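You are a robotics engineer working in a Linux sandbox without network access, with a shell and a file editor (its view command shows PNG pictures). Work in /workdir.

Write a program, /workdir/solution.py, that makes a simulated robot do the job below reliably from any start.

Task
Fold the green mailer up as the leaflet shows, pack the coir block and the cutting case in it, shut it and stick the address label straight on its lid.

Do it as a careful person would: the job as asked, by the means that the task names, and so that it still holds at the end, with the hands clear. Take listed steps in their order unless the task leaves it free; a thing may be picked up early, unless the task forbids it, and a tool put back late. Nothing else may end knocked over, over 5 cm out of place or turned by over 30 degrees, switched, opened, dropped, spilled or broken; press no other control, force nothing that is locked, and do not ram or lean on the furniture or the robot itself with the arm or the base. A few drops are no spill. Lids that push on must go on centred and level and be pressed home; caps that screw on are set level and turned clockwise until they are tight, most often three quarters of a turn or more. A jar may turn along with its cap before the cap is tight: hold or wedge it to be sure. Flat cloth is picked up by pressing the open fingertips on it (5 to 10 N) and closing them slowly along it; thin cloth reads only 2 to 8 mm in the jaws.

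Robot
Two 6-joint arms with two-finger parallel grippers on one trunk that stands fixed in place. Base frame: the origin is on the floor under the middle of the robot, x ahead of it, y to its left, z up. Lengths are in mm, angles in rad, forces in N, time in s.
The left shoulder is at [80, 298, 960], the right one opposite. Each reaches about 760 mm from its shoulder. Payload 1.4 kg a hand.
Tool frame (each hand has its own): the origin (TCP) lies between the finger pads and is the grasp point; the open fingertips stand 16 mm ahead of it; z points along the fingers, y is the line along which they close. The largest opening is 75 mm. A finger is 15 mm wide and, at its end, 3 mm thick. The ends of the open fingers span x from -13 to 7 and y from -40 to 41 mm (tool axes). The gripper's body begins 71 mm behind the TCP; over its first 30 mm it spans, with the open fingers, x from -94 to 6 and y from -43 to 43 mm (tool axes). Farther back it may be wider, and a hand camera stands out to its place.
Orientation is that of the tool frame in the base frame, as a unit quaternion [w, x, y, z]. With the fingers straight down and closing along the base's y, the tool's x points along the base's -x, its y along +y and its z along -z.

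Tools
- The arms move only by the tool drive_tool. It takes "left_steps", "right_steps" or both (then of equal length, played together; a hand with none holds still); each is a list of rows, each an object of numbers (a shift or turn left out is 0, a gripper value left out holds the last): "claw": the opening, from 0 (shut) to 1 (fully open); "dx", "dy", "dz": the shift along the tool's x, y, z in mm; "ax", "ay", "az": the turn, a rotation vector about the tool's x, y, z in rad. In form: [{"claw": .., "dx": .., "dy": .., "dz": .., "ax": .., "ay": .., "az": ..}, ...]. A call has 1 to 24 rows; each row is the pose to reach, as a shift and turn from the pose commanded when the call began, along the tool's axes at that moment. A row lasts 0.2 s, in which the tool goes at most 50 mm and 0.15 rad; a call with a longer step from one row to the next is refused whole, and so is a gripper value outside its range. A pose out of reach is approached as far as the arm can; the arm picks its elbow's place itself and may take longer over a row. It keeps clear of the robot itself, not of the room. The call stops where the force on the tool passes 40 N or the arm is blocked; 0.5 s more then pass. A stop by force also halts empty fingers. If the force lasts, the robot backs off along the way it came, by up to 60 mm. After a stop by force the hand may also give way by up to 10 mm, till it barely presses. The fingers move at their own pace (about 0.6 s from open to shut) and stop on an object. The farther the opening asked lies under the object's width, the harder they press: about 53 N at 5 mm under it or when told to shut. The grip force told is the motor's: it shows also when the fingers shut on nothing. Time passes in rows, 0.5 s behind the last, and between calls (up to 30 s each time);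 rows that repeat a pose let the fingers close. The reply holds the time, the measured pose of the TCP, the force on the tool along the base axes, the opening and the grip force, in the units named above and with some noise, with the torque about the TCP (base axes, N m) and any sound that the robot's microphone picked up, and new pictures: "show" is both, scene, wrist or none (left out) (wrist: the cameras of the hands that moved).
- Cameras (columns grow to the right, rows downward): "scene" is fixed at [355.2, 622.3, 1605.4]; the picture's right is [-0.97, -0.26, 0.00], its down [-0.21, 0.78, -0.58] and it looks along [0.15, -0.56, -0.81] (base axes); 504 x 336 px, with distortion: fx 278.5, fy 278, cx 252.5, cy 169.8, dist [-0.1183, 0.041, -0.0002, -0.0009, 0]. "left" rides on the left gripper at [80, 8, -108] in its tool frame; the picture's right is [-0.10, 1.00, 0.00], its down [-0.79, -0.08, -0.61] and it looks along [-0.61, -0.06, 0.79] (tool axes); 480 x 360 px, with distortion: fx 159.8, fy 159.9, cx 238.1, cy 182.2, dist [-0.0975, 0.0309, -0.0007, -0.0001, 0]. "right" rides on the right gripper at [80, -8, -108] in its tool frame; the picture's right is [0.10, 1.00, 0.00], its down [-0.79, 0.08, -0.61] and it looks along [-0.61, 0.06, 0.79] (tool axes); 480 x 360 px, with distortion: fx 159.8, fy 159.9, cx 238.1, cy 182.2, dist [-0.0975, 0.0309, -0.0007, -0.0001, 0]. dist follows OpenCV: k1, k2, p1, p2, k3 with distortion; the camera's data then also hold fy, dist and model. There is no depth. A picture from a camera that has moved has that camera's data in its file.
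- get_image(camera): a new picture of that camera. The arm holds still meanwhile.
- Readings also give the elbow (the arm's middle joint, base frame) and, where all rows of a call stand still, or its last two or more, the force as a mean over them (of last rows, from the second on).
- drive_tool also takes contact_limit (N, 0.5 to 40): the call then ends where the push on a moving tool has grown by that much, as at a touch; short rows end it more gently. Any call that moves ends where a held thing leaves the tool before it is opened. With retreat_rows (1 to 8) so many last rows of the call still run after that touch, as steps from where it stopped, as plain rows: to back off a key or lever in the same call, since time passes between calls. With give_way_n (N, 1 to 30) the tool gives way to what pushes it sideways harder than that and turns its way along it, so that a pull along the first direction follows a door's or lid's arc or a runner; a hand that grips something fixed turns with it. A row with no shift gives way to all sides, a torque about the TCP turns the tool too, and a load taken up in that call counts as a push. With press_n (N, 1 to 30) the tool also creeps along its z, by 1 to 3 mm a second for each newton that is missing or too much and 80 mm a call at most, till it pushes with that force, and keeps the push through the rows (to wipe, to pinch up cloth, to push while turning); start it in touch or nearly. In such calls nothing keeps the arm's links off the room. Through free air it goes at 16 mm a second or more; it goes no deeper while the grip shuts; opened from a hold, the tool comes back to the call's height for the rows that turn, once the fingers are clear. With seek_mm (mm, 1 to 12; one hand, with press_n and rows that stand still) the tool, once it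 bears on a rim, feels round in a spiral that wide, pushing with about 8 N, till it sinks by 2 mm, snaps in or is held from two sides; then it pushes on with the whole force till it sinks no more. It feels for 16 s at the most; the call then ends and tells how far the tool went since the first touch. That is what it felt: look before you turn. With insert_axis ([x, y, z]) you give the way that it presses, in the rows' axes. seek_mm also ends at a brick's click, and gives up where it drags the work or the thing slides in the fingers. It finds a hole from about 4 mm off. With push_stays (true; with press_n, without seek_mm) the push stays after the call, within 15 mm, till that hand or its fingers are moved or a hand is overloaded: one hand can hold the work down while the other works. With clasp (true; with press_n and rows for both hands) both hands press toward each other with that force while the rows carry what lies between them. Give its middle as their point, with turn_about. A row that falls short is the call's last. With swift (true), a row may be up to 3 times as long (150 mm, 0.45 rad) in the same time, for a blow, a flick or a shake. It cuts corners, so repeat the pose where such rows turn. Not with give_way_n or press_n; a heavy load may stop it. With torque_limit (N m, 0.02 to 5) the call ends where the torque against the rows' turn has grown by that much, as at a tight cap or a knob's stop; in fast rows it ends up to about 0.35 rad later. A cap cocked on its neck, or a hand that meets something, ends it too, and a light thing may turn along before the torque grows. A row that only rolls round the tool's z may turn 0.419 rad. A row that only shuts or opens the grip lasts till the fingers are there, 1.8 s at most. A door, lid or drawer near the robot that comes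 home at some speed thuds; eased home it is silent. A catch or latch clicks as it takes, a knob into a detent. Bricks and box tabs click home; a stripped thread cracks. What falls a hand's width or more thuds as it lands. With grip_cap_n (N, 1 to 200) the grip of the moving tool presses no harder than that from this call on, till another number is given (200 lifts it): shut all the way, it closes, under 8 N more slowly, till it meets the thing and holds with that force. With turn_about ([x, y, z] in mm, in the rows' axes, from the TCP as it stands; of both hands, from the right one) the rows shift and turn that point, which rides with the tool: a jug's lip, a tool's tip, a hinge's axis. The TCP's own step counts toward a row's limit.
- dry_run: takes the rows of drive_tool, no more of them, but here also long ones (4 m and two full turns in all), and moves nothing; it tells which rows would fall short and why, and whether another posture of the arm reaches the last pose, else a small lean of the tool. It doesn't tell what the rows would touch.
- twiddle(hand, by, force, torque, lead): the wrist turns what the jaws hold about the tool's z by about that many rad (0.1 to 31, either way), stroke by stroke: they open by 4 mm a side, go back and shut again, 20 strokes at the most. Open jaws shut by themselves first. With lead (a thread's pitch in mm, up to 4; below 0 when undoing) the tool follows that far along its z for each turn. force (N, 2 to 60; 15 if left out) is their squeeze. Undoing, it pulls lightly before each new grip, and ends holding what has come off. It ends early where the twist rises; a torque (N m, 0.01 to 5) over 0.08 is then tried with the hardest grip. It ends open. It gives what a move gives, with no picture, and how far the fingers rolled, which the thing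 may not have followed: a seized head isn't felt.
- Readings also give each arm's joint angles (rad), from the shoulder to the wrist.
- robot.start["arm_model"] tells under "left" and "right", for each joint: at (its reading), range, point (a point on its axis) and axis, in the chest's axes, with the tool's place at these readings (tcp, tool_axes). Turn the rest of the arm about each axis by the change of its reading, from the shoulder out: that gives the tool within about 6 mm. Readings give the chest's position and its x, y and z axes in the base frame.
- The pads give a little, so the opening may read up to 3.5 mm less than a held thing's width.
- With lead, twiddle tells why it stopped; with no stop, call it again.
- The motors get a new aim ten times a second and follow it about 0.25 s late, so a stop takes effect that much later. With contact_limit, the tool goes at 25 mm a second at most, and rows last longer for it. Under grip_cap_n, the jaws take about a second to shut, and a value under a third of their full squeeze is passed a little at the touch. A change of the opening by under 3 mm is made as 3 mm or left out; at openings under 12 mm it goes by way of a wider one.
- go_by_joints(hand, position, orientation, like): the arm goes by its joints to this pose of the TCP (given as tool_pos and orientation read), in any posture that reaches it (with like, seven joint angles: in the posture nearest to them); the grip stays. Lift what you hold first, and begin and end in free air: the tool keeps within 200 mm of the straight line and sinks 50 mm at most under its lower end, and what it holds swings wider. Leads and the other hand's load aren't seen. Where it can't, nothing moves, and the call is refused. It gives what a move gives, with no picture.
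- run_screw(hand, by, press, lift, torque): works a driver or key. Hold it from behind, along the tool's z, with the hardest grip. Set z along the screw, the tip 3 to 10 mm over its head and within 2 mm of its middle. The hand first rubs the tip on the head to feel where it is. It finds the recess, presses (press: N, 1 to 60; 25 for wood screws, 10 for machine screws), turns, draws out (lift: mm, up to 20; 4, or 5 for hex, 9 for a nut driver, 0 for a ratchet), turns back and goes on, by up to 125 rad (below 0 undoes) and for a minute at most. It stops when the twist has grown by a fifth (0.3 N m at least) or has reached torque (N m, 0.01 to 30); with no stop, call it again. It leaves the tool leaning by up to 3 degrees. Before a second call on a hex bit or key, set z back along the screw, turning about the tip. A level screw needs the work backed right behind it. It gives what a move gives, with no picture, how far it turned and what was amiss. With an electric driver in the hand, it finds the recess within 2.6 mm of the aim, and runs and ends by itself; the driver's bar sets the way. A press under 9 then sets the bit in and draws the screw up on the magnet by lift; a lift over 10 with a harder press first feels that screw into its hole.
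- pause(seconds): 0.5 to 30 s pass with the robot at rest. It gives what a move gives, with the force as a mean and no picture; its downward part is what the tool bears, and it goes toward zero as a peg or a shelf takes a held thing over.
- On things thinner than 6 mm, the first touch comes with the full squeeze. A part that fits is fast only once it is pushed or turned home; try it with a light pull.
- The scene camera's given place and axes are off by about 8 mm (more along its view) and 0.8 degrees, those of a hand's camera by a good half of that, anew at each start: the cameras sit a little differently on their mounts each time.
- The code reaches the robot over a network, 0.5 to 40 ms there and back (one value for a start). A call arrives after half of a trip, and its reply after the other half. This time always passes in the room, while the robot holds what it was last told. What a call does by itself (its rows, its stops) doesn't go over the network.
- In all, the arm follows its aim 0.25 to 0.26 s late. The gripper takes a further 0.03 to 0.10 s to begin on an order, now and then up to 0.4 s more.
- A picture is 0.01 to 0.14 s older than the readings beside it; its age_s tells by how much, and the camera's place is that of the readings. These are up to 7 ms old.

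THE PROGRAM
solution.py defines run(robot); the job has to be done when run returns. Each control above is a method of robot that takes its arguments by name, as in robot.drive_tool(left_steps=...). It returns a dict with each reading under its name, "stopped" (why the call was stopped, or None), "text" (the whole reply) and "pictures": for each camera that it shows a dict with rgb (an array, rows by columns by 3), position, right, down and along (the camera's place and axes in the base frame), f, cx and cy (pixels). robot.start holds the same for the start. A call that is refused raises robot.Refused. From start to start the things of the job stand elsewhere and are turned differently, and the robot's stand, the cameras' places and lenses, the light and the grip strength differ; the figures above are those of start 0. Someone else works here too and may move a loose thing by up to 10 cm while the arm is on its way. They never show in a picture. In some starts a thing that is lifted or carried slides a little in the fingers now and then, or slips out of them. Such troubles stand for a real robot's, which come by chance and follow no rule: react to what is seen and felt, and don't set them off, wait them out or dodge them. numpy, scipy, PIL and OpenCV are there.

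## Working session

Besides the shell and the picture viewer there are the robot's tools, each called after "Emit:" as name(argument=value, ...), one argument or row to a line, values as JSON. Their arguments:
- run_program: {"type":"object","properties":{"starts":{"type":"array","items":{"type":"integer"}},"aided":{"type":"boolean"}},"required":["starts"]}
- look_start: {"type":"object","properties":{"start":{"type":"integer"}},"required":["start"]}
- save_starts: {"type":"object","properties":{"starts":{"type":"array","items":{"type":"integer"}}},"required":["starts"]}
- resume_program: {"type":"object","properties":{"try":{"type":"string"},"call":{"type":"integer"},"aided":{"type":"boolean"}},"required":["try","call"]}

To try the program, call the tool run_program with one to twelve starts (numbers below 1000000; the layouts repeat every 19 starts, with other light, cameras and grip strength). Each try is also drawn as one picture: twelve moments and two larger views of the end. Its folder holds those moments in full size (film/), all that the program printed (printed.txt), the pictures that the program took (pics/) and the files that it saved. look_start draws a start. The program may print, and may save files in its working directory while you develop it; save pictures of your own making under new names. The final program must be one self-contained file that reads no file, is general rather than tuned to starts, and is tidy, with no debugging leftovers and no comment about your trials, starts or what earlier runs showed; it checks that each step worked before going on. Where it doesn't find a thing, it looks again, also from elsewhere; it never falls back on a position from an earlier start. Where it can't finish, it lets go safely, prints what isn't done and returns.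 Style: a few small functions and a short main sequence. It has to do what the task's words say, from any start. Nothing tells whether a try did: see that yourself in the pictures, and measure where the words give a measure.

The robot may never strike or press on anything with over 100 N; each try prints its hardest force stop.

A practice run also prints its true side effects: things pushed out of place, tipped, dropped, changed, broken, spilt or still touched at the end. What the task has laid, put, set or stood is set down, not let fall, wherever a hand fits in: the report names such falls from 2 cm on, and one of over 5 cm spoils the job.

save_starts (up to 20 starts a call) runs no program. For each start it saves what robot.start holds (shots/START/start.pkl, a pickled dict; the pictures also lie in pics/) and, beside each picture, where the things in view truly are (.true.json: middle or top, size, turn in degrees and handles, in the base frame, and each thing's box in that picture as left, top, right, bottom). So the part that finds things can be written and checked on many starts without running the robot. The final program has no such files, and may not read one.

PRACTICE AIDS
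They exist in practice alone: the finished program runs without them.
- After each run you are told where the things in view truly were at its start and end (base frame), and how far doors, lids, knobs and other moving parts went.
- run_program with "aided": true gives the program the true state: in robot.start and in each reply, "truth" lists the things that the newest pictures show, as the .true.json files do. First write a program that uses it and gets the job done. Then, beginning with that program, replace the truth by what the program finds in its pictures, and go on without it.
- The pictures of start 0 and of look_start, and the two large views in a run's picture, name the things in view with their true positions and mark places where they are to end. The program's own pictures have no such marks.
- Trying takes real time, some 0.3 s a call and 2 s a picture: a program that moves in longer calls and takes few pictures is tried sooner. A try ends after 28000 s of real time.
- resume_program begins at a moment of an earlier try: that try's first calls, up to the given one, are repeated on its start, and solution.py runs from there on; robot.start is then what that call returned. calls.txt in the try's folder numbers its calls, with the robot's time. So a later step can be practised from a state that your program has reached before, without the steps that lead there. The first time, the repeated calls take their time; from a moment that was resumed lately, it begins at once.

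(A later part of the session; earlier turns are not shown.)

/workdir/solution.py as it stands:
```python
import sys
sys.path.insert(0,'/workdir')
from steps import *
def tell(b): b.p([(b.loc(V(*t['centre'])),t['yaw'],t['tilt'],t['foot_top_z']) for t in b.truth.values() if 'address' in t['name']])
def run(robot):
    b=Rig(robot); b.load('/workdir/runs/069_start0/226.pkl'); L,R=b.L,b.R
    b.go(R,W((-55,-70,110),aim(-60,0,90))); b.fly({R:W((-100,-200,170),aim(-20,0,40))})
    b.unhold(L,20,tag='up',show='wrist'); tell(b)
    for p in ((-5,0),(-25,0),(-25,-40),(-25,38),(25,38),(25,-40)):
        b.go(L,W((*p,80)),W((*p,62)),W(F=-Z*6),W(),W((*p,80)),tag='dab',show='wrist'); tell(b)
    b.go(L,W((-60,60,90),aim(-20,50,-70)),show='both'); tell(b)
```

```bash
cd /workdir; cat steps.py box.py
```

```text
from mot2 import *
def easy(a,p):
    """the hand's most comfortable way to point at p"""
    d=p-base(a.s); r=np.hypot(d[0],d[1]); return Rz(np.degrees(np.arctan2(d[1],d[0])))@aim(-np.clip((r-330)*.15,0,60))
def slide(b,C,yaw,tips,N=8):
    """two fingertips press on the flat blank and carry it"""
    d=(yaw-np.degrees(lg(b.M)[2])+180)%360-180; C=V(*C,735); C0=b.C; M0=b.M; b.M=np.eye(3); paths={}
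    for a,tip in zip((b.L,b.R),tips):
        P=[(C-C0)*t+Rz(d*t)@M0@V(*tip,3) for t in np.linspace(0,1,7)]; R=easy(a,C0+P[3])
        F=[unit(q-p)*0.33*N-Z*N for p,q in zip(P,P[1:])]
        paths[a]=[W(P[0]+60*Z,R,gap=0),W(P[0]),W(F=-Z*N),W(F=F[0])]+[W(p,F=f) for p,f in zip(P[1:],F)]+[W(F=-Z*N),W(),W(P[-1]+80*Z)]
    b.fly({a:p[0] for a,p in paths.items()})
    b.move({a:p[1:3] for a,p in paths.items()},tag='press')
    b.move({a:p[3:-3] for a,p in paths.items()},step=12,tag='turn')
    b.move({a:p[-3:] for a,p in paths.items()})
    b.C=C; b.M=Rz(d)@M0
def swing(H,out,t):
    """point on a hinge, flat direction of the panel, angle -> along the panel, normal towards its inner face"""
    out=V(*out); return out*cos(t)+Z*sin(t),Z*cos(t)-out*sin(t)
def peg(H,out,length,t,slope,M,depth=14):
    """waypoint of a shut fingertip under a panel at angle t"""
    e,n=swing(H,out,t); r=length-depth
    return W(V(*H,1.5)+e*r-n*(4+depth*np.tan(np.radians(max(slope-t,0)))),F=n*M/r*1000)
def grip(t,F=0,out=0,gap=None,N=0):
    e,n=swing(0,X,t); d=cos(55)*e+sin(55)*Y; return W(V(51.5,50,1.5)+e*180+d*out,tool(-d,Y),F=F*n-N*e,gap=gap)
def back(b,t0):
    L,R=b.L,b.R
    H=aim(-14,10,-90)
    b.fly({L:grip(60,out=90,gap=40)});  b.fly({R:W((0,-50,90),H,gap=0)}); b.hold(R,(8,-50),H,(1,0),tag='hold'); b.sync('left')
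    w=grip(t0+10,out=70,gap=40); b.fly({L:w})
    b.go(L,grip(t0,out=65),grip(t0),tag='grasp',show='wrist'); b.go(L,W(gap=0),W(),W(),tag='shut')
    b.go(L,*[grip(t,1.6) for t in np.arange(t0+10,96,10)],grip(96,1.6),tag='b96',show='both')
    b.unhold(R,20); b.go(R,W((-10,-60,80)),W((-90,-110,110),aim(-25,10,-80))); b.fly({R:W((-250,-130,170),aim(-20,0,-45))})
    def down(t,N): w=grip(t); w['F']=-Z*N; return w
    b.go(L,*[down(t,3+(t>130)*2) for t in (96,105,115,125,135,142)],tag='b148',show='wrist')
    e,n=swing(0,X,140); at=V(51.5,-60,1.5)+e*50-n*3
    b.fly({R:W(at+V(-30,-20,130),aim(-15,5,65))}); b.go(R,W(at+12*Z),W(at),tag='on',show='wrist')
    for t,N in((146,8),(150,14),(153,20)):
        e,n=swing(0,X,t-3); b.move({L:[down(146,2)],R:[W(V(51.5,-60,1.5)+e*50-n*3,F=(-.3*N,0,-N))]},tag='press',show='wrist')
    b.pause(8); b.go(R,W(),W(at+V(-30,-20,130)),tag='up',show='wrist'); b.fly({R:W((-250,-130,170),aim(-20,0,-45))})
    b.go(L,*[down(t,1) for t in (135,120,105,89)],tag='b89')
    for f in (.33,.67,1): b.C=V(430,50+100*f,735); b.M=Rz(65-47*f); b.go(L,grip(89),tag='carry')
def wall(t,v,r=30,floor=0,skew=0,F=0,gap=None):
    """jaws round the front wall, which stands at t to the table"""
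    e,n=swing(0,-X,t); return W(V(51.5,v,1.5)+103*swing(0,-X,floor)[0]+e*r,tool(-e*cos(skew)-Y*sin(skew),Y),F=-Z*F,gap=gap)
def rock(b,E,v=-60):
    L,R=b.L,b.R; P=aim(-62,0,-90); H=b.M.T@aim(15,15,-60); at=(0,(b.C[0]-E+42)/b.M[1,0]); up=swing(0,-X,28)[1]*37.5
    b.fly({R:W(V(-135,v,60)+up,P,gap=75),L:W((*at,60),H,gap=0)})
    b.go(L,W((*at,8))); b.go(L,W((*at,-14),F=-Z),step=4,tag='rock',show='wrist')
    b.go(R,W(V(-135,v,20)+up),W(V(-85,v,10)+up),step=12,tag='under',show='wrist')
    b.move({L:[W((*at,0)),W((*at,60))],R:[W(),W(gap=0)]},step=10,tag='release',show='wrist')
    b.go(R,wall(24,v,floor=8),tag='level',show='wrist')
def floor(b,v,r):
    L,R=b.L,b.R; H=aim(5,28,-90)
    b.go(L,W((72,v+40,70),H)); b.hold(L,(72,v+40),H,(-1,0),tag='hold')
    b.go(R,*[wall(t+10,v,r,floor=t) for t in (15,30,45)],step=12,tag='floor',show='wrist'); b.pause(4)
    b.go(R,wall(35,v,r,floor=25),step=12); b.unhold(L,30); b.go(L,W((50,140,150)))
    b.go(R,wall(35,v,r,floor=10),wall(35,v,r,F=2),*[wall(t,v,r,F=3.5) for t in (50,65,82)],tag='wall95',show='wrist')
    b.go(R,wall(65,v,r),wall(45,v,r),W(gap=40),wall(45,v,r+70),tag='off',show='wrist')
    b.fly({R:W((-200,-200,170),aim(-30,0,0))})
def front(b,t0,f0):
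    L=b.L; w=lambda t,r=32,**k: wall(t,30+(r-32)*.36,r,skew=20,**k); t0+=f0
    b.fly({L:w(80,110,floor=f0,gap=40)}); b.go(L,w(t0+10,75,floor=f0),w(t0,floor=f0),tag='grasp',show='wrist'); b.go(L,W(gap=0),W(),tag='shut')
    b.go(L,w(t0),*[w(t,F=3.5+(t>125)*3.5) for t in np.linspace(t0+10,152,7)],tag='f154',show='wrist'); b.pause(5)
    b.go(L,*[w(t,F=1) for t in (135,115,91)]); b.C=V(430,50,735); b.M=Rz(65); b.go(L,w(91),W(gap=50),w(100,110,floor=f0),tag='off',show='wrist')
def upright(a,t,out=0,**k):
    e,n=swing(0,-X,t); d=e*cos(40)+Y*a.s*sin(40); return W(V(-51.5,45*a.s,1.5)+e*30+d*out,tool(-d,Y*a.s),**k)
def pinch(b,a,t0):
    """jaws round the upright front wall"""
    b.fly({a:upright(a,t0,110,gap=36)}); b.go(a,upright(a,t0),tag='pinch',show='wrist'); b.go(a,W(gap=0),W(),upright(a,82),tag='shut')
def ear(b,a,g,wa,top=146):
    """g: -1 front, +1 back"""
    s=a.s; ew,nw=swing(0,X*g,wa); H=V(51.5*g,92.4*s,1.5)+ew*14
    def w(t,F=0,r=38,up=0,off=5):
        e=Y*s*cos(t)+nw*sin(t); n=nw*cos(t)-Y*s*sin(t); f=lambda *v: np.interp(t,(0,90,150),v)
        return W(H+e*r-n*off+Z*up,aim(f(-35,-22,-21),f(32,32,22)*s,f(55,68,80)*s) if g>0 else aim(f(-35,-12,0),f(25,30,28)*s,f(60,70,75)*s),F=n*F,gap=0)
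    b.fly({a:w(-5,r=100,up=90,off=14)}); b.go(a,w(-5,r=60,up=15,off=14),w(-5,off=14),tag='ear',show='wrist')
    b.go(a,w(0,2),w(25,2),w(50,1.2),step=10,tag='e50',show='wrist')
    b.go(a,*[w(t,1.2) for t in (70,90)],step=10,tag='e90',show='wrist')
    b.go(a,*[w(t,1.2) for t in (110,130,top)],step=10,tag='etop',show='wrist'); b.pause(4)
    b.go(a,w(125,1),w(100),w(80),w(80,off=40,up=70),step=12,tag='eoff',show='wrist')
def side(b,a,h,hold,tilt=8,lift=26):
    s=a.s; out=Y*s; R=lambda lean: Rx(-lean*s)@aim(-30)
    arc=lambda t,M: {**peg((-5,95.7*s),out,123.3,t,47,M,depth=17),'R':R(np.interp(t,(0,90),(48,25)))}
    b.fly({a:W((-5,250*s,60),R(48),gap=0)})
    b.go(h,W(F=-Z),W(Rx(tilt*s)@(hold['p']+Y*s*100)-Y*s*100+Z*lift,Rx(tilt*s)@hold['R']),tag='lift',show='wrist')
    b.go(a,W((-5,245*s,12)),W((-5,200*s,10)),step=12,tag='under',show='wrist')
    b.go(h,hold,W(F=-Z*8),step=10,tag='press'); b.sync(a.h)
    b.go(a,*[arc(t,.17) for t in (12,25,40,55,70,88)],step=12,tag='s90',show='wrist')
    b.go(a,*[fork(a,f,0) for f in (100,115,130,150)],step=8,tag='s150',show='wrist')
    tuck(b,a)
def fork(a,f,gap=None,F=3.5):
    s=a.s; out=Y*s; e,n=swing(0,out,f); B=V(np.interp(f,(155,195),(-5,26)),94*s,62)+e*43-n*3; gap=np.interp(f,(195,230,255),(118,106,100))-B[1]*s if gap is None else gap
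    return W(B+out*gap/2,Rx(-np.interp(f,(90,150),(25,0))*s)@aim(-np.interp(f,(155,195),(30,44))),F=(n if f<180 else -Z*cos(f-180))*F,gap=gap)
def tuck(b,a):
    s=a.s
    b.go(a,fork(a,155,30),fork(a,160),fork(a,180),fork(a,195),step=8,tag='s195',show='wrist')
    b.go(a,*[fork(a,f) for f in (210,225,240)],step=8,tag='s240',show='wrist')
    click(b,a)
def click(b,a):
    s=a.s; b.go(a,W((26,90*s,22),gap=24),W((26,92*s,22),gap=12),W(gap=0),step=8,tag='pinch',show='wrist')
    b.go(a,W(),W(),tag='cap',show='wrist',grip_cap_n=4)
    b.go(a,W((26,92*s,11)),step=4,tag='down',show='wrist'); a.lever=V(6,0,-77)
    for N in (5,10,15): b.go(a,W(F=-Z*N),tag='click',show='wrist')
    b.go(a,W(F=-Z*3,gap=24),W(),W((20,92*s,25)),tag='eased',show='wrist',grip_cap_n=200); a.lever=V(0,0,0)
def grab(a,**k): return W((-5,92*a.s,30),aim(-36),**k)
def seat(b,a):
    """push the front wall upright"""
    w=lambda t,up=0,**k: W(V(-51.5,55*a.s,1.5+up)+swing(0,-X,t)[0]*40-swing(0,-X,t)[1]*5,aim(-30,20*a.s,-90*a.s),**k)
    b.fly({a:w(50,70,gap=0)}); b.go(a,w(55),w(91,F=X*1.5),step=8,tag='seat',show='wrist'); b.go(a,w(60),w(60,70),step=10,tag='seat',show='wrist')
def nudge(b,a,t0=62):
    """push the lid upright from behind"""
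    def w(t,v=112,**k):
        e,n=swing(0,X,t); return W(V(51.5,v*a.s,1.5)+e*120-n*5,aim(-10,60*a.s,60*a.s),**k)
    b.fly({a:w(t0,190,gap=0)}); b.go(a,w(t0),w(91),step=10,tag='nudge',show='wrist'); b.pause(1); b.go(a,w(70),w(70,190),step=12,tag='nudged',show='wrist')
def carry(b,a,w,C,yaw,**k):
    C0=b.C; y0=np.degrees(lg(b.M)[2]); qs=[]
    for t in np.linspace(0,1,int(max(abs(yaw-y0)/4,norm(V(*C,735)-C0)/12))+2)[1:]:
        b.C=C0+(V(*C,735)-C0)*t; b.M=Rz(y0+(yaw-y0)*t); qs.append((a.solve(b.P(*w['p']),b.M@w['R']),b.M@w['F'],a.gap))
    ang=b.ang; b.ang=None; b.play({a:qs},**k); b.ang=ang
def pack(b,a,name,z,width,cap=10):
    t=b.truth[name]; p=b.loc(V(*t['centre'][:2],735)); yaw=t['yaw']-np.degrees(lg(b.M)[2])
    R=max((aim(0,0,yaw+k) for k in (0,180)),key=lambda R: margin(a.joints(b.P(*p),b.M@R)).min())
    b.fly({a:W(p+Z*100,R,gap=75)}); b.go(a,W(p+Z*30),W(p+Z*4),step=15,tag='over',show='wrist')
    b.go(a,W(gap=0),W(),W(),W(),W(),tag='shut',grip_cap_n=cap); b.go(a,W(p+Z*45),tag='up',show='wrist')
    Q=aim(-2,0,90); b.fly({a:W((-130,0,45),Q)}); b.go(a,W((-100,0,80)),W((-2,0,80)),tag='above',show='wrist')
    b.go(a,W((-2,0,z+14)),W((-2,0,z+4)),W(F=-Z*2),step=12,tag='down',show='wrist')
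    b.go(a,W(gap=width+4),W(),tag='open',grip_cap_n=200); b.go(a,W((-4,0,z+25)),W((-8,0,80)),W((-120,0,100)),tag='out',show='wrist')
def wingtool(s,lean): return tool((0,-s*sin(lean),-cos(lean)),-Z)
def edge(a,out=0,lean=68,**k):
    R=wingtool(a.s,lean); return W(V(51.5,62*a.s,113)-R[:,2]*out,R,**k)
def crease(H,e0,R,t,r=36,F=0,gap=None,back=7):
    e,n=e0*cos(t)-X*sin(t),-X*cos(t)-e0*sin(t); B=V(*H)+e*r-n*np.interp(t,(0,90),(4,2))
    gap=(50 if t<90 else H[0]-B[0]+1.5+back) if gap is None else gap
    return W(B+X*gap/2,R,F=n*F*(t<125)+e0*0,gap=gap)
def fold(b,a,H,e0,R,M,r,name):
    w=lambda t,m=0,**k: crease(H,e0,R,t,r,m*M/r*1000,**k)
    far=w(-18); far['p']=far['p']-R[:,2]*50; b.fly({a:far}); b.go(a,w(-18),tag=name,show='wrist')
    b.go(a,w(0,1),w(20,1),w(45,.8),step=8,tag='c45',show='wrist')
    b.go(a,w(70,.8),w(90,.8),w(110,.8),w(130),step=8,tag='c130',show='wrist')
    b.go(a,w(145,back=5),w(160,back=3),w(172,back=1),W(V(*H)-e0*r-X*2,gap=0),W(),step=8,tag='flat',show='wrist',grip_cap_n=25)
def wing(b,a,lean=68): fold(b,a,(51.5,85*a.s,108),Y*a.s,wingtool(a.s,lean),.2,33,'wing')
def tilted(w,t,**k):
    Q=Ry(-t); H=V(51.5,0,60.8); return W(H+Q@(w['p']-H),Q@w['R'],**k)
def held(a,t,lean,out=0,**k): return tilted(W(V(49.5,52*a.s,108)-wingtool(a.s,lean)[:,2]*out,wingtool(a.s,lean)),t,**k)
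def onlid(t,f,r,v,lean,off=4,F=0,**k):
    """fingertip on the flap (r>0) or on the lid (r<0)"""
    d=lambda t: V(-sin(t),0,cos(t)); psi=t+f*(r>0); n=d(psi+90)
    return W(V(51.5,v,60.8)+99.4*d(t)+r*d(psi)-n*off,aim(-lean,-20,75),F=n*F,**k)
def both(b,states,lean,v,**k):
    """states: (lid, flap, r, hand lean, force)"""
    Ls,Rs=[],[]
    for t,f,r,ln,F in states:
        w=onlid(t,f,r,v,ln,F=F); h=held(b.L,t,lean); back=-w['F']*V(1,1,0)
        h['F']=back-Z*4; h['T']=np.cross(w['p']-h['p'],back)*V(0,0,1); Ls.append(h); Rs.append(w)
    b.move({b.L:Ls,b.R:Rs},step=8,show='wrist',**k)
def shut(b,lean):
    L,R=b.L,b.R; v=0
    b.go(L,*[held(L,t,lean,F=-Z*5) for t in (0,15,30,45)],step=10,tag='lid45')
    b.fly({R:onlid(45,0,44,v,10,off=50,gap=0)}); b.go(R,onlid(45,0,44,v,10,off=6),tag='flap')
    both(b,[(45,10,44,10,6),(45,30,44,12,6),(45,55,42,15,6)],lean,v,tag='f55')
    both(b,[(42,80,40,25,6),(40,100,36,32,6),(40,116,34,36,6)],lean,v,tag='f113')
    both(b,[(50,116,32,38,6),(57,116,30,40,6)],lean,v,tag='lid57')
    both(b,[(67,116,28,40,6)],lean,v,tag='lid66')
    b.move({L:[held(L,67,lean,F=-Z*4)],R:[onlid(67,100,25,v,40,off=14)]},tag='free',show='wrist')
    b.go(R,W((-65,v,125),aim(-25,-20,75)),W((-20,v,125)),onlid(66,0,-30,v,10,F=2),step=12,tag='top',show='wrist')
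    b.go(L,held(L,66,lean,gap=14),held(L,66,lean,45,gap=24),held(L,60,lean,100),step=10,tag='out',show='wrist')
    b.go(R,*[onlid(t,0,-30,v,10,F=4) for t in (75,83,90)],step=8,tag='lid90',show='wrist')
    b.go(R,onlid(90,0,-30,v,10,F=8),tag='press',show='wrist'); b.pause(5); b.unhold(R,80,tag='off',show='both')
from lib import *
import cv2
def sym(h): return h+[(u,-v) for u,v in h[::-1]]
def symu(h): return h+[(-u,v) for u,v in h[::-1]]
EAR=[(54.5,92.4),(108,92.4),(106.3,116),(92.3,140),(58,140),(55,136)]
# name: parent, point on hinge, axis, outline
PAN={'floor':(None,(0,0),(0,1),sym([(-51.5,95.7),(51.5,95.7)])),
 'front':('floor',(-51.5,0),(0,1),sym([(-98.6,0.1),(-103.4,8.5),(-110,10.5),(-110,93),(-51.5,93)])),
 'back':('floor',(51.5,0),(0,-1),sym([(51.5,93),(110.8,93)])),
 'lid':('back',(110.8,0),(0,-1),sym([(110.8,85),(210.2,85)])),
 'flap':('lid',(210.2,0),(0,-1),sym([(210.2,80),(241.7,80),(250.7,77.6),(258.6,71),(262.8,60)]))}
for n,s in (('L',1),('R',-1)):
    for k,par,v,o in (('fear','front',92.4,[(-u,v) for u,v in EAR]),('bear','back',92.4,EAR),('outer','floor',95.7,symu([(53,95.7),(53,154.8)])),
        ('top',n+'outer',154.8,symu([(50,154.8),(49.2,161.7)])),('inner',n+'top',161.7,symu([(49.2,161.7),(46,219),(9,219),(9,222)])),
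        ('wing','lid',85,[(112,85),(118.6,103.4),(131.7,118.3),(154.3,134.3),(186,134.3),(203,85)])):
        PAN[n+k]=(par,(0,s*v),(s,0),[(u,s*v) for u,v in o])
def frames(ang):
    T={None:(np.eye(3),np.zeros(3))}
    for k,(par,o,ax,_) in PAN.items():
        R,t=T[par]; o=V(*o,1.5); Q=rv(V(*ax,0)*np.radians(ang.get(k,0))); T[k]=(R@Q,t+R@(o-Q@o))
    return T
def filled(o,d=5):
    o=np.array(o,np.float32); u,v=np.meshgrid(np.arange(o[:,0].min(),o[:,0].max(),d*2),np.arange(o[:,1].min(),o[:,1].max(),d*2))
    P=[p for p in zip(u.ravel(),v.ravel()) if cv2.pointPolygonTest(o,(float(p[0]),float(p[1])),False)>=0]
    for a,b in zip(o,np.roll(o,-1,0)): P+=list(np.linspace(a,b,int(np.linalg.norm(b-a)/d)+2))
    return np.array(P)
FILL={k:filled(p[3]) for k,p in PAN.items()}
def panels(ang,fill=False):
    T=frames(ang); out={}
    for k,p in PAN.items():
        o=FILL[k] if fill else np.array(p[3],float); out[k]=np.c_[o,np.full(len(o),1.5)]@T[k][0].T+T[k][1]
    return out
```

```bash
cd /workdir; cat vis.py dry.py sheet.py ll; cat tmp/t2.py; ls tmp runs | head -150
```

```text
import numpy as np, cv2, json
from lib import *
def load(path):
    c=json.load(open(path+'.json')); c['rgb']=cv2.imread(path+'.png')[:,:,::-1].copy(); return c
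def campose(c):
    R=np.array([c['right'],c['down'],c['along']],float).T
    return np.array(c['position'],float),Rot.from_matrix(R).as_matrix()
def proj(c,X,pose=None):
    p,R=pose or campose(c); Y=(np.asarray(X,float)-p)@R
    z=np.maximum(Y[...,2],1e-3); x=Y[...,0]/z; y=Y[...,1]/z; k1,k2,p1,p2,k3=c['dist']; r2=x*x+y*y
    g=1+k1*r2+k2*r2*r2
    return np.stack([c['f']*(x*g+2*p1*x*y+p2*(r2+2*x*x))+c['cx'],c['fy']*(y*g+p1*(r2+2*y*y)+2*p2*x*y)+c['cy']],-1)
def rays(c,px,pose=None):
    p,R=pose or campose(c); px=np.asarray(px,float); xd=(px[...,0]-c['cx'])/c['f']; yd=(px[...,1]-c['cy'])/c['fy']
    k1,k2,p1,p2,k3=c['dist']; rd=np.hypot(xd,yd)+1e-9; x,y=xd,yd
    for i in range(8):
        r2=x*x+y*y; xx=xd-(2*p1*x*y+p2*(r2+2*x*x)); yy=yd-(p1*(r2+2*y*y)+2*p2*x*y); rd=np.hypot(xx,yy)+1e-9; r=np.sqrt(r2)+1e-9
        r=r-(r*(1+k1*r*r+k2*r**4)-rd)/(1+3*k1*r*r+5*k2*r**4); x=xx*r/rd; y=yy*r/rd
    return np.stack([x,y,np.ones_like(x)],-1)@R.T
def onplane(c,px,z,pose=None):
    p,R=pose or campose(c); d=rays(c,px,(p,R)); return p+d*((z-p[2])/d[...,2])[...,None]
def rectify(c,o,M,ur,vr,s,pose=None):
    u,v=np.meshgrid(np.arange(ur[0],ur[1],1/s),np.arange(vr[1],vr[0],-1/s))
    X=o+u[...,None]*M[:,0]+v[...,None]*M[:,1]; px=proj(c,X,pose).astype(np.float32)
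    return cv2.remap(c['rgb'],px[...,0],px[...,1],cv2.INTER_CUBIC)
from scipy.ndimage import map_coordinates
from scipy.optimize import least_squares
def greenness(rgb):
    f=rgb.astype(np.float32); return (f[...,1]-np.maximum(f[...,0],f[...,2]))/(f[...,1]+15)
def sample(img,px):
    px=px.astype(np.float32); sh=px.shape[:-1]
    o=cv2.remap(img,px[...,0].reshape(sh[0],-1),px[...,1].reshape(sh[0],-1),cv2.INTER_LINEAR,borderMode=cv2.BORDER_REPLICATE)
    return o.reshape(sh+img.shape[2:])
def find_edges(c,px,n,reach):
    """offset along n (px) of the nearest green-to-pale edge"""
    f=c['rgb'].astype(np.float32); t=np.arange(-reach-3,reach+3.1,0.5)
    prof=sample(f,px[:,None]+n[:,None]*t[None,:,None]); g=greenness(prof); br=prof[...,0]
    a,b=slice(0,-10),slice(10,None)
    ok=(g[:,a]>0.13)&(g[:,b]<0.09)&(br[:,b]>1.25*br[:,a])
    grad=np.gradient(br,axis=1)[:,5:-5]
    sc=np.where(ok,grad,0)*np.exp(-0.5*(t[5:-5]/(reach+1))**2); k=sc.argmax(1); i=np.arange(len(px))
    k=np.clip(k,1,sc.shape[1]-2); y0,y1,y2=grad[i,k-1],grad[i,k],grad[i,k+1]
    off=t[5:-5][k]+0.5*np.clip(0.5*(y0-y2)/np.minimum(y0-2*y1+y2,-1e-3),-1,1)
    h,w=f.shape[:2]
    return off,(sc.max(1)>1)&(px[:,0]>3)&(px[:,0]<w-4)&(px[:,1]>3)&(px[:,1]<h-4)
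HALF=[[(-98.6,0),(-103.4,8.5),(-110,10.5),(-110,93)],[(-108,93),(-106.3,116),(-92.3,140),(-58,140)],[(-53,143),(-53,155.5)],[(-49.2,157),(-46,219),(-10,219)],
 [(10,219),(46,219),(49.2,157)],[(53,155.5),(53,143)],[(58,140),(92.3,140),(106.3,116),(107.5,100)],[(116,97),(118.6,103.4),(131.7,118.3),(154.3,134.3),(186,134.3),(202.2,88)],
 [(212,80),(241.7,80),(250.7,77.6),(258.6,71),(263,60),(263,0)]]
def outline(step=4):
    P=[];N=[]
    for H in HALF:
        H=np.array(H,float)
        for a,b in zip(H,H[1:]):
            L=np.linalg.norm(b-a); n=max(1,int(L/step)); t=(np.arange(n)+.5)/n; d=(b-a)/L
            P.append(a+t[:,None]*(b-a)); N.append(np.tile([-d[1],d[0]],(n,1)))
    P=np.vstack(P);N=np.vstack(N); P=np.vstack([P,P*[1,-1]]);N=np.vstack([N,N*[1,-1]])
    return np.c_[P,np.full(len(P),3.)],np.c_[N,np.zeros(len(N))]
def upd(po,x): return po[0]+x[:3],rv(x[3:]/200)@po[1]
def meas(c,po,P,N,reach):
    px=proj(c,P,po); t=proj(c,P+np.cross([0,0,1],N)*0.5,po)-px; n=np.c_[t[:,1],-t[:,0]]; n/=np.linalg.norm(n,axis=1)[:,None]+1e-9
    n*=np.sign(((proj(c,P+N*0.5,po)-px)*n).sum(1))[:,None]
    off,ok=find_edges(c,px,n,reach); ok&=((P-po[0])@po[1])[:,2]>30
    return px+n*off[:,None],n,ok
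def fit_flat(c,po,P=None,N=None,reaches=(20,20,12,12,8,5,3,2)):
    if P is None: P,N=outline()
    p0=po
    for reach in reaches:
        q,n,ok=meas(c,po,P,N,reach)
        def f(x):
            u=upd(po,x); return np.r_[((proj(c,P[ok],u)-q[ok])*n[ok]).sum(1),(u[0]-p0[0])*0.02*reach,lg(u[1]@p0[1].T)*200*0.01*reach]
        r=least_squares(f,np.zeros(6),loss='soft_l1',f_scale=reach/8,max_nfev=10)
        po=upd(po,r.x)
    return po,ok.sum(),np.median(abs(r.fun))
#!/usr/bin/env python3
"""offline check of solution.py: joint margins, hand-hand and hand-table clearance, hand vs folded mailer (b.ang)"""
import sys,pickle,os,runpy
sys.path.insert(0,'/workdir')
from mot2 import *
from box import panels
from scipy.spatial import ConvexHull
def box(x,y,h): return np.array([(a,b,16-c) for a in x for b in y for c in h],float)
NAMES='tip+ fin+ tip- fin- plate motor cam stalk wrist fore'.split()
def parts(w):
    out=[]
    for g in (1,-1):
        f=lambda h,x,t: box((x,5),(g*w/2,g*(w/2+t)),(h,))
        out+=[np.vstack([f(0,-6,2.5),f(22,-24,5.5)]),np.vstack([f(22,-24,5.5),f(45,-48,15),f(65,-72,23),f(77,-95,23)])]
    return out+[box((-98,6),(-43,43),(77,100)),box((-72,-16),(-28,28),(100,225)),box((65,100),(-18,18),(112,152)),box((-16,70),(-5,5),(130,140))]
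def dense(H):
    i,j=np.triu_indices(len(H),1); return np.vstack([H[i]+(H[j]-H[i])*t for t in (0,.2,.4,.6,.8,1)])
def ring(c,n):
    e=unit(np.cross(n,(.3,.5,.8))); f=np.cross(n,e); return np.array([c+32*(e*cos(t)+f*sin(t)) for t in range(0,360,45)])
def hand(a,q,gap):
    p,R,P,A=fk(a.s,q+a.off); Hs=[p+H@R.T for H in parts(gap)]
    cube=lambda c,r: c+r*np.array([(x,y,z) for x in(-1,1) for y in(-1,1) for z in(-1,1)])
    Hs+=[np.vstack([ring(P[4]+A[4]*25,A[4]),ring(P[4]-A[4]*98,A[4])]),np.vstack([cube(P[3],28),cube(P[2],28)])]
    return [H@a.B.T+a.t for H in Hs]
def dist(Xp,H):
    E=ConvexHull(H).equations; return (Xp@E[:,:3].T+E[:,3]).max(1).min()
def gap(A,B):
    Xp=np.vstack([dense(H) for H in A]); return min(dist(Xp,H) for H in B)
def dry(s,qs,tag):
    N=len(next(iter(qs.values()))); g=1e9; low={a:1e9 for a in qs}; mar={a:(1e9,0) for a in qs}; hit={a:(99,'') for a in qs}; body={a:min(room(a.s,q[0]) for q in qs[a]) for a in qs}
    ang=getattr(s,'ang',None)
    if ang is not None: PP={k:s.C+v@s.M.T for k,v in panels(ang,fill=True).items() if k not in getattr(s,'skip',())}
    for i in list(range(0,N,2))+[N-1]:
        st={a:(qs[a][i][0],qs[a][i][2]) if a in qs else (a.qd,a.gap) for a in s.A.values()}
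        H={a:hand(a,*st[a]) for a in st}; g=min(g,gap(H[s.L],H[s.R]),gap(H[s.R],H[s.L]))
        for a in qs:
            low[a]=min(low[a],min(h[:,2].min() for h in H[a][4:])-735)
            m=margin(st[a][0]); mar[a]=min(mar[a],(m.min(),m.argmin()))
            if ang is not None:
                for n,h in zip(NAMES,H[a]):
                    E=ConvexHull(h).equations
                    for k,v in PP.items():
                        if v[:,2].max()>742: hit[a]=min(hit[a],((v@E[:,:3].T+E[:,3]).max(1).min()-1.5,n+'/'+k))
    for a in qs: a.q=a.qd
    print(f'{tag:8s} gap {g:4.0f}',*[f'| {a.h[0]} {s.here(a).round().astype(int)} low {low[a]:.0f} mar {mar[a][0]:.0f}(j{mar[a][1]})'+(f' BODY {body[a]:.0f}' if body[a]<25 else '')+(f' near {hit[a][0]:.0f} {hit[a][1]}' if hit[a][0]<15 else '') for a in qs])
class Fake: start=pickle.load(open('/workdir/shots/0/start.pkl','rb'))
if __name__=='__main__':
    Rig.dry=staticmethod(dry); os.chdir('/workdir/tmp'); runpy.run_path('/workdir/solution.py')['run'](Fake())
#!/usr/bin/env python3
"""sheet.py RUN cam [cols] [scale] [from] [to] [crop x0 y0 x1 y1] -> tmp/c.png"""
import sys,glob,cv2,numpy as np,os
run=sorted(glob.glob(f'/workdir/runs/{sys.argv[1]}*'))[-1] if sys.argv[1]!='last' else max(glob.glob('/workdir/runs/*'),key=lambda p:int(os.path.basename(p).split('_')[0]))
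cam=sys.argv[2]; a=sys.argv[3:]
cols=int(a[0]) if a else 4; sc=float(a[1]) if len(a)>1 else 0.7
lo=int(a[2]) if len(a)>2 else 0; hi=int(a[3]) if len(a)>3 else 9999
fs=[f for f in sorted(glob.glob(run+'/pics/*.png')) if any(c in os.path.basename(f) for c in cam.split(',')) and lo<=int(os.path.basename(f).split('_')[0])<=hi]
ims=[]
for f in fs:
    im=cv2.imread(f)
    if len(a)>4: x0,y0,x1,y1=map(int,a[4:8]); im=im[y0:y1,x0:x1]
    else: im=cv2.copyMakeBorder(im,0,360-im.shape[0],0,504-im.shape[1],0)
    im=cv2.resize(im,None,fx=sc,fy=sc,interpolation=cv2.INTER_AREA if sc<1 else cv2.INTER_CUBIC)
    cv2.putText(im,os.path.basename(f)[:-4],(3,14),0,0.5,(0,255,255),1); ims.append(im)
while len(ims)%cols: ims.append(ims[0]*0)
if not ims: ims=[np.zeros((8,8,3),np.uint8)]*cols
cv2.imwrite('/workdir/tmp/c.png',np.vstack([np.hstack(ims[i:i+cols]) for i in range(0,len(ims),cols)]))
print(run,len(fs))
#!/bin/bash
d=$(ls -d /workdir/runs/* | sort -V | tail -1); [ -n "$1" ] && d=$(ls -d /workdir/runs/$1* | tail -1); echo $d; cat $d/log.txt | sed -E 's/  */ /g; s/\[ /[/g; s/ ?[LR]?(outer|inner|wall top|front ear|back ear|front|back):(8[0-9]|9[0-9])//g' | cut -c1-220
import sys; sys.path.insert(0,'/workdir')
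from vis import *
out,am=pickle.load(open('tmp/cal.pkl','rb'))
K={h:Kin(am[h]) for h in am}
def f(X,show=0):
    o=[]
    for h,x in zip(K,(X[:12],X[12:24])):
        k=K[h]
        for (q,lag,(p,R),(pt,Rt)) in out[h]:
            p0,R0=k.fk(q)[:2]; cp=R0.T@(p-p0); cR=R0.T@R
            p1,R1=k.fk(q+x[:6]/1000)[:2]
            pc=p1+R1@(cp+x[6:9]); Rc=R1@cR@rv(x[9:12]/1000)
            B=Rz(X[26]); pc=B@(pc-V(463,121,735))+V(463,121,735)+V(X[24],X[25],0); Rc=B@Rc
            tipc=cR.T@(V(0,0,16)-cp)
            o.append(np.r_[pc+Rc@tipc-pt-Rt@tipc,lg(Rc@Rt.T)*100])
    if show: return np.array(o)
    return np.r_[np.concatenate(o),X[:24]/np.tile(np.r_[[60]*6,[5]*3,[10]*3],2),X[24:26]/0.05,X[26]/0.05]
r=least_squares(f,np.zeros(27)); print(f(r.x,1).std(0),r.x[:12].round(1).tolist(),r.x[12:24].round(1).tolist(),r.x[24:])
runs:
002_start12
003_start0
004_start0
005_start0
006_start0
007_start0
008_start0
009_start0
010_start0
011_start0
012_start0
013_start0
014_start0
015_start0
016_start0
017_start0
018_start0
019_start0
020_start0
021_start0
022_start0
023_start0
024_start0
025_start0
026_start0
027_start0
028_start0
029_start0
030_start0
031_start0
032_start0
033_start0
034_start0
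035_start0
036_start0
037_start0
038_start0
039_start0
040_start0
041_start0
042_start0
043_start0
044_start0
045_start0
046_start0
047_start0
048_start0
049_start0
050_start0
051_start0
052_start0
053_start0
054_start0
055_start0
056_start0
057_start0
058_start0
059_start0
060_start0
061_start0
062_start0
063_start0
064_start0
065_start0
066_start0
067_start0
068_start0
069_start0
070_start0

tmp:
a.png
b.png
ba.py
body.pkl
body.py
body2.py
body3.py
c.png
cal.pkl
e1.py
f2.py
f3.py
feas.py
l1.py
log.txt
o1.py
o2.py
s1.py
s2.py
s3.py
t.py
t2.py
t3.py
t4.py
top.py
```

```bash
cd /workdir; for n in 016 024 029 033 042 045 051 053 057 059 062 063 064 066 068 069 070; do echo "=== $n"; cat runs/${n}_start0/solution.py; done
```

```text
=== 016
import sys
sys.path.insert(0,'/workdir')
from mot import *
def run(robot):
    b=Rig(robot); start0(b); L,R=b.L,b.R
    b.fly({L:W((20,85,120),aim(-10,15),claw=0),R:W((0,-110,120),aim(-15,-15),claw=0)},tag='above')
    pl,pr=V(20,85,3),V(0,-110,3); F=(0,0,-8)
    b.move({L:[W(pl+(0,0,10)),W(pl),W(pl,F=F)],R:[W(pr+(0,0,10)),W(pr),W(pr,F=F)]},tag='press')
    b.M=np.eye(3); b.C=V(425,90,735)
    b.move({L:[W(pl,aim(-10,15),F=F)],R:[W(pr,aim(-15,-15),F=F)]},step=8,tag='slide')
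    b.up(L,R,z=100); b.sync(); b.save('s1')
    # hold, lift the flap's side edge
    b.go(R,W((0,-80,40),aim(-10,-25)),W((0,-80,3)),W(F=(0,0,-20)),tag='hold')
    L.use(0,37.5,16)
    T=aim(-35,8); H=V(51.5,0,1.5); e=V(228,80,0)
    b.fly({L:W(e+(0,8,60),T,claw=1)},tag='over')
    b.go(L,W(e+(0,8,8))); b.settle(L)
    b.go(L,W(e+(0,6,0),F=(0,0,-1)),W(e,F=(0,-5,-1)),step=3,tag='touch',show='wrist')
    for a in (5,12,20,30,38):
        b.go(L,W(H+Ry(-a)@(e-H),Ry(-a*0.7)@T,F=V(0,-5,0)+Ry(-a)@V(0,0,1.3)),step=6,tag=f'arc{a}',show='wrist')
    b.pause(2); b.pic('scene')
    b.go(L,W(b.here(L)+(0,10,0)),tag='off',show='both'); b.save()
=== 024
import sys
sys.path.insert(0,'/workdir')
from steps import *
def run(robot):
    b=Rig(robot); start0(b); L,R=b.L,b.R
    turn(b,(430,100),34); b.sync(); turn(b,(403,80),60); b.sync()
    b.save('s0')
    front(b); b.sync()
    b.save('s1'); b.ang=dict(front=88)
    back(b,23 if b.dry else b.truth['back wall']['now'])
    b.save()
=== 029
import sys
sys.path.insert(0,'/workdir')
from steps import *
def run(robot):
    b=Rig(robot); b.load('/workdir/runs/027_start0/s1.pkl')
    slide(b,(454,80),57,((235,0),(-80,-50))); b.sync('left','right'); b.save('s1')
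    rock(b,338); b.pic('left'); b.save('s2')
    if b.dry: floor(b,-60,30); front(b,50)
=== 033
import sys
sys.path.insert(0,'/workdir')
from steps import *
def run(robot):
    b=Rig(robot); b.load('/workdir/runs/030_start0/s3.pkl')
    front(b,38,19); b.sync('left','right'); b.save('s4')
    back(b,19); b.sync('left','right'); b.save('s5')
=== 042
import sys
sys.path.insert(0,'/workdir')
from steps import *
def run(robot):
    b=Rig(robot); b.load('/workdir/runs/033_start0/s4.pkl')
    back(b,19); b.go(b.L,grip(82),grip(82,N=7),tag='hold'); b.sync('right'); b.save('s5')
    b.ang=dict(front=82,back=82); b.skip=('Rbear','Rfear','flap')
    ear(b,b.R,1,82); ear(b,b.R,-1,82); seat(b,b.R); b.go(b.L,grip(88,N=5)); b.sync('right'); b.save('s7')
    b.ang=dict(front=82,back=88,Rbear=85,Rfear=85); b.skip=('flap',)
    side(b,b.R,b.L,grip(88)); b.save('s8')
=== 045
import sys
sys.path.insert(0,'/workdir')
from steps import *
def run(robot):
    b=Rig(robot); b.load('/workdir/runs/042_start0/s5.pkl')
    b.go(b.L,W()); b.C=V(425,140,735); b.M=Rz(24); b.go(b.L,grip(83),grip(83,N=7),tag='hold'); b.sync('right')
    b.ang=dict(front=82,back=82); b.skip=('Rbear','Rfear','flap')
    ear(b,b.R,1,82); ear(b,b.R,-1,82); seat(b,b.R); b.go(b.L,grip(90,N=5)); b.sync('right'); b.save('s7')
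    b.ang=dict(front=82,back=88,Rbear=85,Rfear=85); b.skip=('flap',)
    side(b,b.R,b.L,grip(90)); b.save('s8')
=== 051
import sys
sys.path.insert(0,'/workdir')
from steps import *
def run(robot):
    b=Rig(robot); b.load('/workdir/runs/048_start0/112.pkl'); L,R=b.L,b.R; s=-1
    b.ang=dict(front=88,back=90); b.skip=(); L.qc=pickle.load(open('/workdir/runs/046_start0/106.pkl','rb'))[0]['left']['q']
    b.go(R,W(),W((5,92*s,20),aim(-38),gap=24),tag='eased',show='wrist'); R.lever=V(0,0,0)
    b.sync('right'); b.go(R,grab(R),W(gap=0),W(),W(F=-Z*3),tag='grab',show='wrist')
    b.go(L,W(gap=40),W()); b.back(L,80,tag='free',show='wrist')
    b.fly({L:W((0,260,200),aim(-20,30,60))})
    b.C=V(430,110,735); b.M=Rz(-6); b.go(R,grab(R),grab(R,F=-Z*8),step=12,tag='carry',show='wrist'); b.sync('right','left')
    b.save('s9')
    ear(b,L,-1,89); ear(b,L,1,90); b.save('s10')
=== 053
import sys
sys.path.insert(0,'/workdir')
from steps import *
def run(robot):
    b=Rig(robot); b.load('/workdir/runs/051_start0/s9.pkl'); L,R=b.L,b.R
    b.ang=dict(front=88,back=90); b.skip=()
    ear(b,L,1,90,top=154); ear(b,L,-1,89,top=150); b.save('s10')
    b.sync('left')
    side(b,L,R,grab(R),tilt=8,lift=8); b.save('s11')
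=== 057
import sys
sys.path.insert(0,'/workdir')
from steps import *
def run(robot):
    b=Rig(robot); b.load('/workdir/runs/055_start0/146.pkl'); L,R=b.L,b.R
    b.ang=dict(front=88,back=90); b.skip=()
    b.sync('left'); click(b,L); b.save('s11')
=== 059
import sys
sys.path.insert(0,'/workdir')
from steps import *
def run(robot):
    b=Rig(robot); b.load('/workdir/runs/057_start0/s11.pkl'); L,R=b.L,b.R
    b.ang=dict(front=88,back=90,**{s+k:90 for s in 'LR' for k in('outer','top','inner','fear','bear')}); b.skip=()
    b.sync('left'); b.go(L,grab(L),W(gap=0),W(),tag='grab')
    b.go(R,W(gap=36),W()); b.back(R,100); b.go(R,W((-80,-280,140),aim(-20,0,20)))
    carry(b,L,grab(L),(440,170),-105,tag='carry',show='wrist'); b.sync('left')
    b.go(L,W(gap=36),W()); b.back(L,50); b.go(L,W((-110,80,100),aim(-10,0,40)),tag='off')
    b.truth.update({'coir block':dict(centre=(461,426),yaw=-86),'cutting case':dict(centre=(566,416),yaw=76)})
    pack(b,L,'coir block',3,50); pack(b,L,'cutting case',20,48); b.save('s12')
    b.go(L,W((-110,80,100),aim(-10,0,40),gap=36)); g=grab(L); b.go(L,W(g['p']-g['R'][:,2]*50,g['R']),g,tag='grab'); b.go(L,W(gap=0),W())
    carry(b,L,grab(L),(455,10),2,tag='carry',show='both'); b.sync('left'); b.save('s13')
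=== 062
import sys
sys.path.insert(0,'/workdir')
from steps import *
def run(robot):
    b=Rig(robot); b.load('/workdir/runs/057_start0/s11.pkl'); L,R=b.L,b.R
    b.ang=dict(front=88,back=90,**{s+k:90 for s in 'LR' for k in('outer','top','inner','fear','bear')}); b.skip=()
    b.sync('left'); b.go(L,grab(L),W(gap=0),W(),tag='grab')
    b.go(R,W(gap=36),W()); b.back(R,100); b.go(R,W((-80,-240,140),aim(-20,0,20)))
    carry(b,L,grab(L),(455,10),2,tag='carry'); b.sync('left'); b.save('s13')
    wing(b,R,55); b.pause(6); b.save('s14')
    b.skip=('Rwing','Lwing'); b.go(L,W(gap=36),W()); b.back(L,80); b.go(L,W((-60,190,120)))
    wing(b,L,70); b.pause(6); b.save('s15')
    b.go(R,W(gap=14),W()); b.back(R,70,tag='off',show='both')
=== 063
import sys
sys.path.insert(0,'/workdir')
from steps import *
def run(robot):
    b=Rig(robot); b.load('/workdir/runs/062_start0/180.pkl'); L,R=b.L,b.R
    b.ang=dict(front=88,back=90,**{s+k:90 for s in 'LR' for k in('outer','top','inner','fear','bear')}); b.skip=('Rwing','Lwing','lid','flap')
    b.go(R,W((-20,-170,200)))
    b.go(L,W(F=-Z*3),grip_cap_n=200); b.sync('left',dry=(459,10,3))
    carry(b,L,held(L,0,70),(485,5),0,tag="carry"); b.sync("left"); shut(b,70)
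=== 064
import sys
sys.path.insert(0,'/workdir')
from steps import *
def run(robot):
    b=Rig(robot); b.load('/workdir/runs/063_start0/184.pkl'); L,R=b.L,b.R
    b.ang=dict(front=88,back=90,**{s+k:90 for s in 'LR' for k in('outer','top','inner','fear','bear')}); b.skip=('Rwing','Lwing','lid','flap')
    b.sync("left"); shut(b,70)
=== 066
import sys
sys.path.insert(0,'/workdir')
from steps import *
def run(robot):
    b=Rig(robot); b.load('/workdir/runs/064_start0/199.pkl'); L,R=b.L,b.R
    b.M=np.eye(3); b.C=V(530,-239,810)
    b.fly({L:W((-200,560,130),aim(-10,0,0))})
    b.M=Rz(-25); Q=aim(-55,0,90); p=V(-23,0,0)
    b.fly({R:W((-30,0,120),aim(-30,0,60),gap=24)}); b.fly({R:W(p-Q[:,2]*50,Q)},tag='pre',show='wrist')
    b.go(R,W(p),step=8,tag='in',show='wrist')
    b.go(R,W(gap=0),W(),tag='shut',show='both')
    for d in((-5,0,5),(-15,0,12),(-35,0,25),(-60,0,50),(-60,0,90)): b.go(R,W(p+d),step=6,tag='lift',show='wrist'); b.p([t for t in b.truth.values() if 'address' in t['name']])
    b.pic('scene')
=== 068
import sys
sys.path.insert(0,'/workdir')
from steps import *
def tell(b): b.p([(t['centre'],t['yaw'],t['tilt'],t['foot_top_z']) for t in b.truth.values() if 'label' in t['name']])
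def run(robot):
    b=Rig(robot); b.load('/workdir/runs/066_start0/203.pkl'); L,R=b.L,b.R
    Q=aim(-75,0,90); p=V(-20,-41,0)
    b.go(R,W(p-Q[:,2]*50,Q,gap=20),W(p),step=10,tag='in',show='wrist')
    b.go(R,W(gap=0),W(),tag='shut',show='wrist'); tell(b)
    for d in((0,0,5),(2,0,11),(6,0,18),(10,3,26),(14,6,36),(18,10,48)): b.go(R,W(p+d),step=4,tag='lift',show='wrist'); tell(b)
=== 069
import sys
sys.path.insert(0,'/workdir')
from steps import *
def tell(b): b.p([(b.loc(V(*t['centre'])),t['yaw'],t['tilt'],t['foot_top_z']) for t in b.truth.values() if 'address' in t['name']])
def run(robot):
    b=Rig(robot); b.load('/workdir/runs/068_start0/211.pkl'); L,R=b.L,b.R
    b.ang=dict(front=88,back=90,lid=91,flap=88,Lwing=100,Rwing=100,**{s+k:90 for s in 'LR' for k in('outer','top','inner','fear','bear')}); b.skip=()
    b.go(R,W((-10,-20,70))); b.M=Rz(10); b.C=V(488,4,735)
    Q=aim(-77,0,90); p=V(-19,-41,0); H=aim(-10,25,-70)
    b.go(R,W(p+Z*120,Q),W(p+Z*90),tag='over',show='wrist'); tell(b)
    b.fly({L:W((15,10,150),H,gap=0)},tag='look',show='wrist'); tell(b)
    for z in (80,72,66): b.go(R,W(p+Z*z),step=4,tag='down'); b.pic('left'); tell(b)
    b.go(L,W((15,0,85)),W((15,0,66)),W(F=-Z*8),tag='press',show='wrist'); tell(b)
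    b.go(R,W(p+Z*68,gap=8),W(),tag='open',show='wrist'); b.pic('left'); tell(b)
    for d in (10,25,50): b.go(R,W(p+Z*68-Q[:,2]*d),step=5,tag='out',show='wrist'); b.pic('left'); tell(b)
    b.unhold(L,60,tag='up',show='wrist'); tell(b)
=== 070
import sys
sys.path.insert(0,'/workdir')
from steps import *
def tell(b): b.p([(b.loc(V(*t['centre'])),t['yaw'],t['tilt'],t['foot_top_z']) for t in b.truth.values() if 'address' in t['name']])
def run(robot):
    b=Rig(robot); b.load('/workdir/runs/069_start0/226.pkl'); L,R=b.L,b.R
    b.go(R,W((-55,-70,110),aim(-60,0,90))); b.fly({R:W((-100,-200,170),aim(-20,0,40))})
    b.unhold(L,20,tag='up',show='wrist'); tell(b)
    for p in ((-5,0),(-25,0),(-25,-40),(-25,38),(25,38),(25,-40)):
        b.go(L,W((*p,80)),W((*p,62)),W(F=-Z*6),W(),W((*p,80)),tag='dab',show='wrist'); tell(b)
    b.go(L,W((-60,60,90),aim(-20,50,-70)),show='both'); tell(b)
```

```bash
cd /workdir; ls runs/045_start0 runs/045_start0/pics | head -60; cat runs/045_start0/pics/$(ls runs/045_start0/pics | grep json | head -1) | head -c 900; echo; ./sheet.py 045 right,left 4 0.7 72 92
```

```text
runs/045_start0:
calls.txt
film
film.png
log.txt
pics
printed.txt
s7.pkl
s8.pkl
solution.py

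runs/045_start0/pics:
102_right.json
102_right.png
105_right.json
105_right.png
107_right.json
107_right.png
109_right.json
109_right.png
110_right.json
110_right.png
111_right.json
111_right.png
114_right.json
114_right.png
116_right.json
116_right.png
117_right.json
117_right.png
119_right.json
119_right.png
120_right.json
120_right.png
122_right.json
122_right.png
125_right.json
125_right.png
126_right.json
126_right.png
129_right.json
129_right.png
131_left.json
131_left.png
132_right.json
132_right.png
135_right.json
135_right.png
136_right.json
136_right.png
137_right.json
137_right.png
138_right.json
138_right.png
139_right.json
139_right.png
140_right.json
140_right.png
144_right.json
144_right.png
{"position": [349.8, -290.3, 997.8], "right": [-0.4806, 0.8501, 0.2152], "down": [0.5645, 0.1122, 0.8178], "along": [0.6711, 0.5145, -0.5338], "f": 159.8, "cx": 238.1, "cy": 182.2, "fy": 159.9, "dist": [-0.0975, 0.0309, -0.0007, -0.0001, 0], "model": "radial", "age_s": 0.025}
/workdir/runs/045_start0 0
```

View /workdir/tmp/c.png

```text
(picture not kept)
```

```bash
cd /workdir; ./sheet.py 045 right,left 4 0.7 102 137; ls runs/045_start0/pics | grep -c true
```

```text
/workdir/runs/045_start0 20
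0
```

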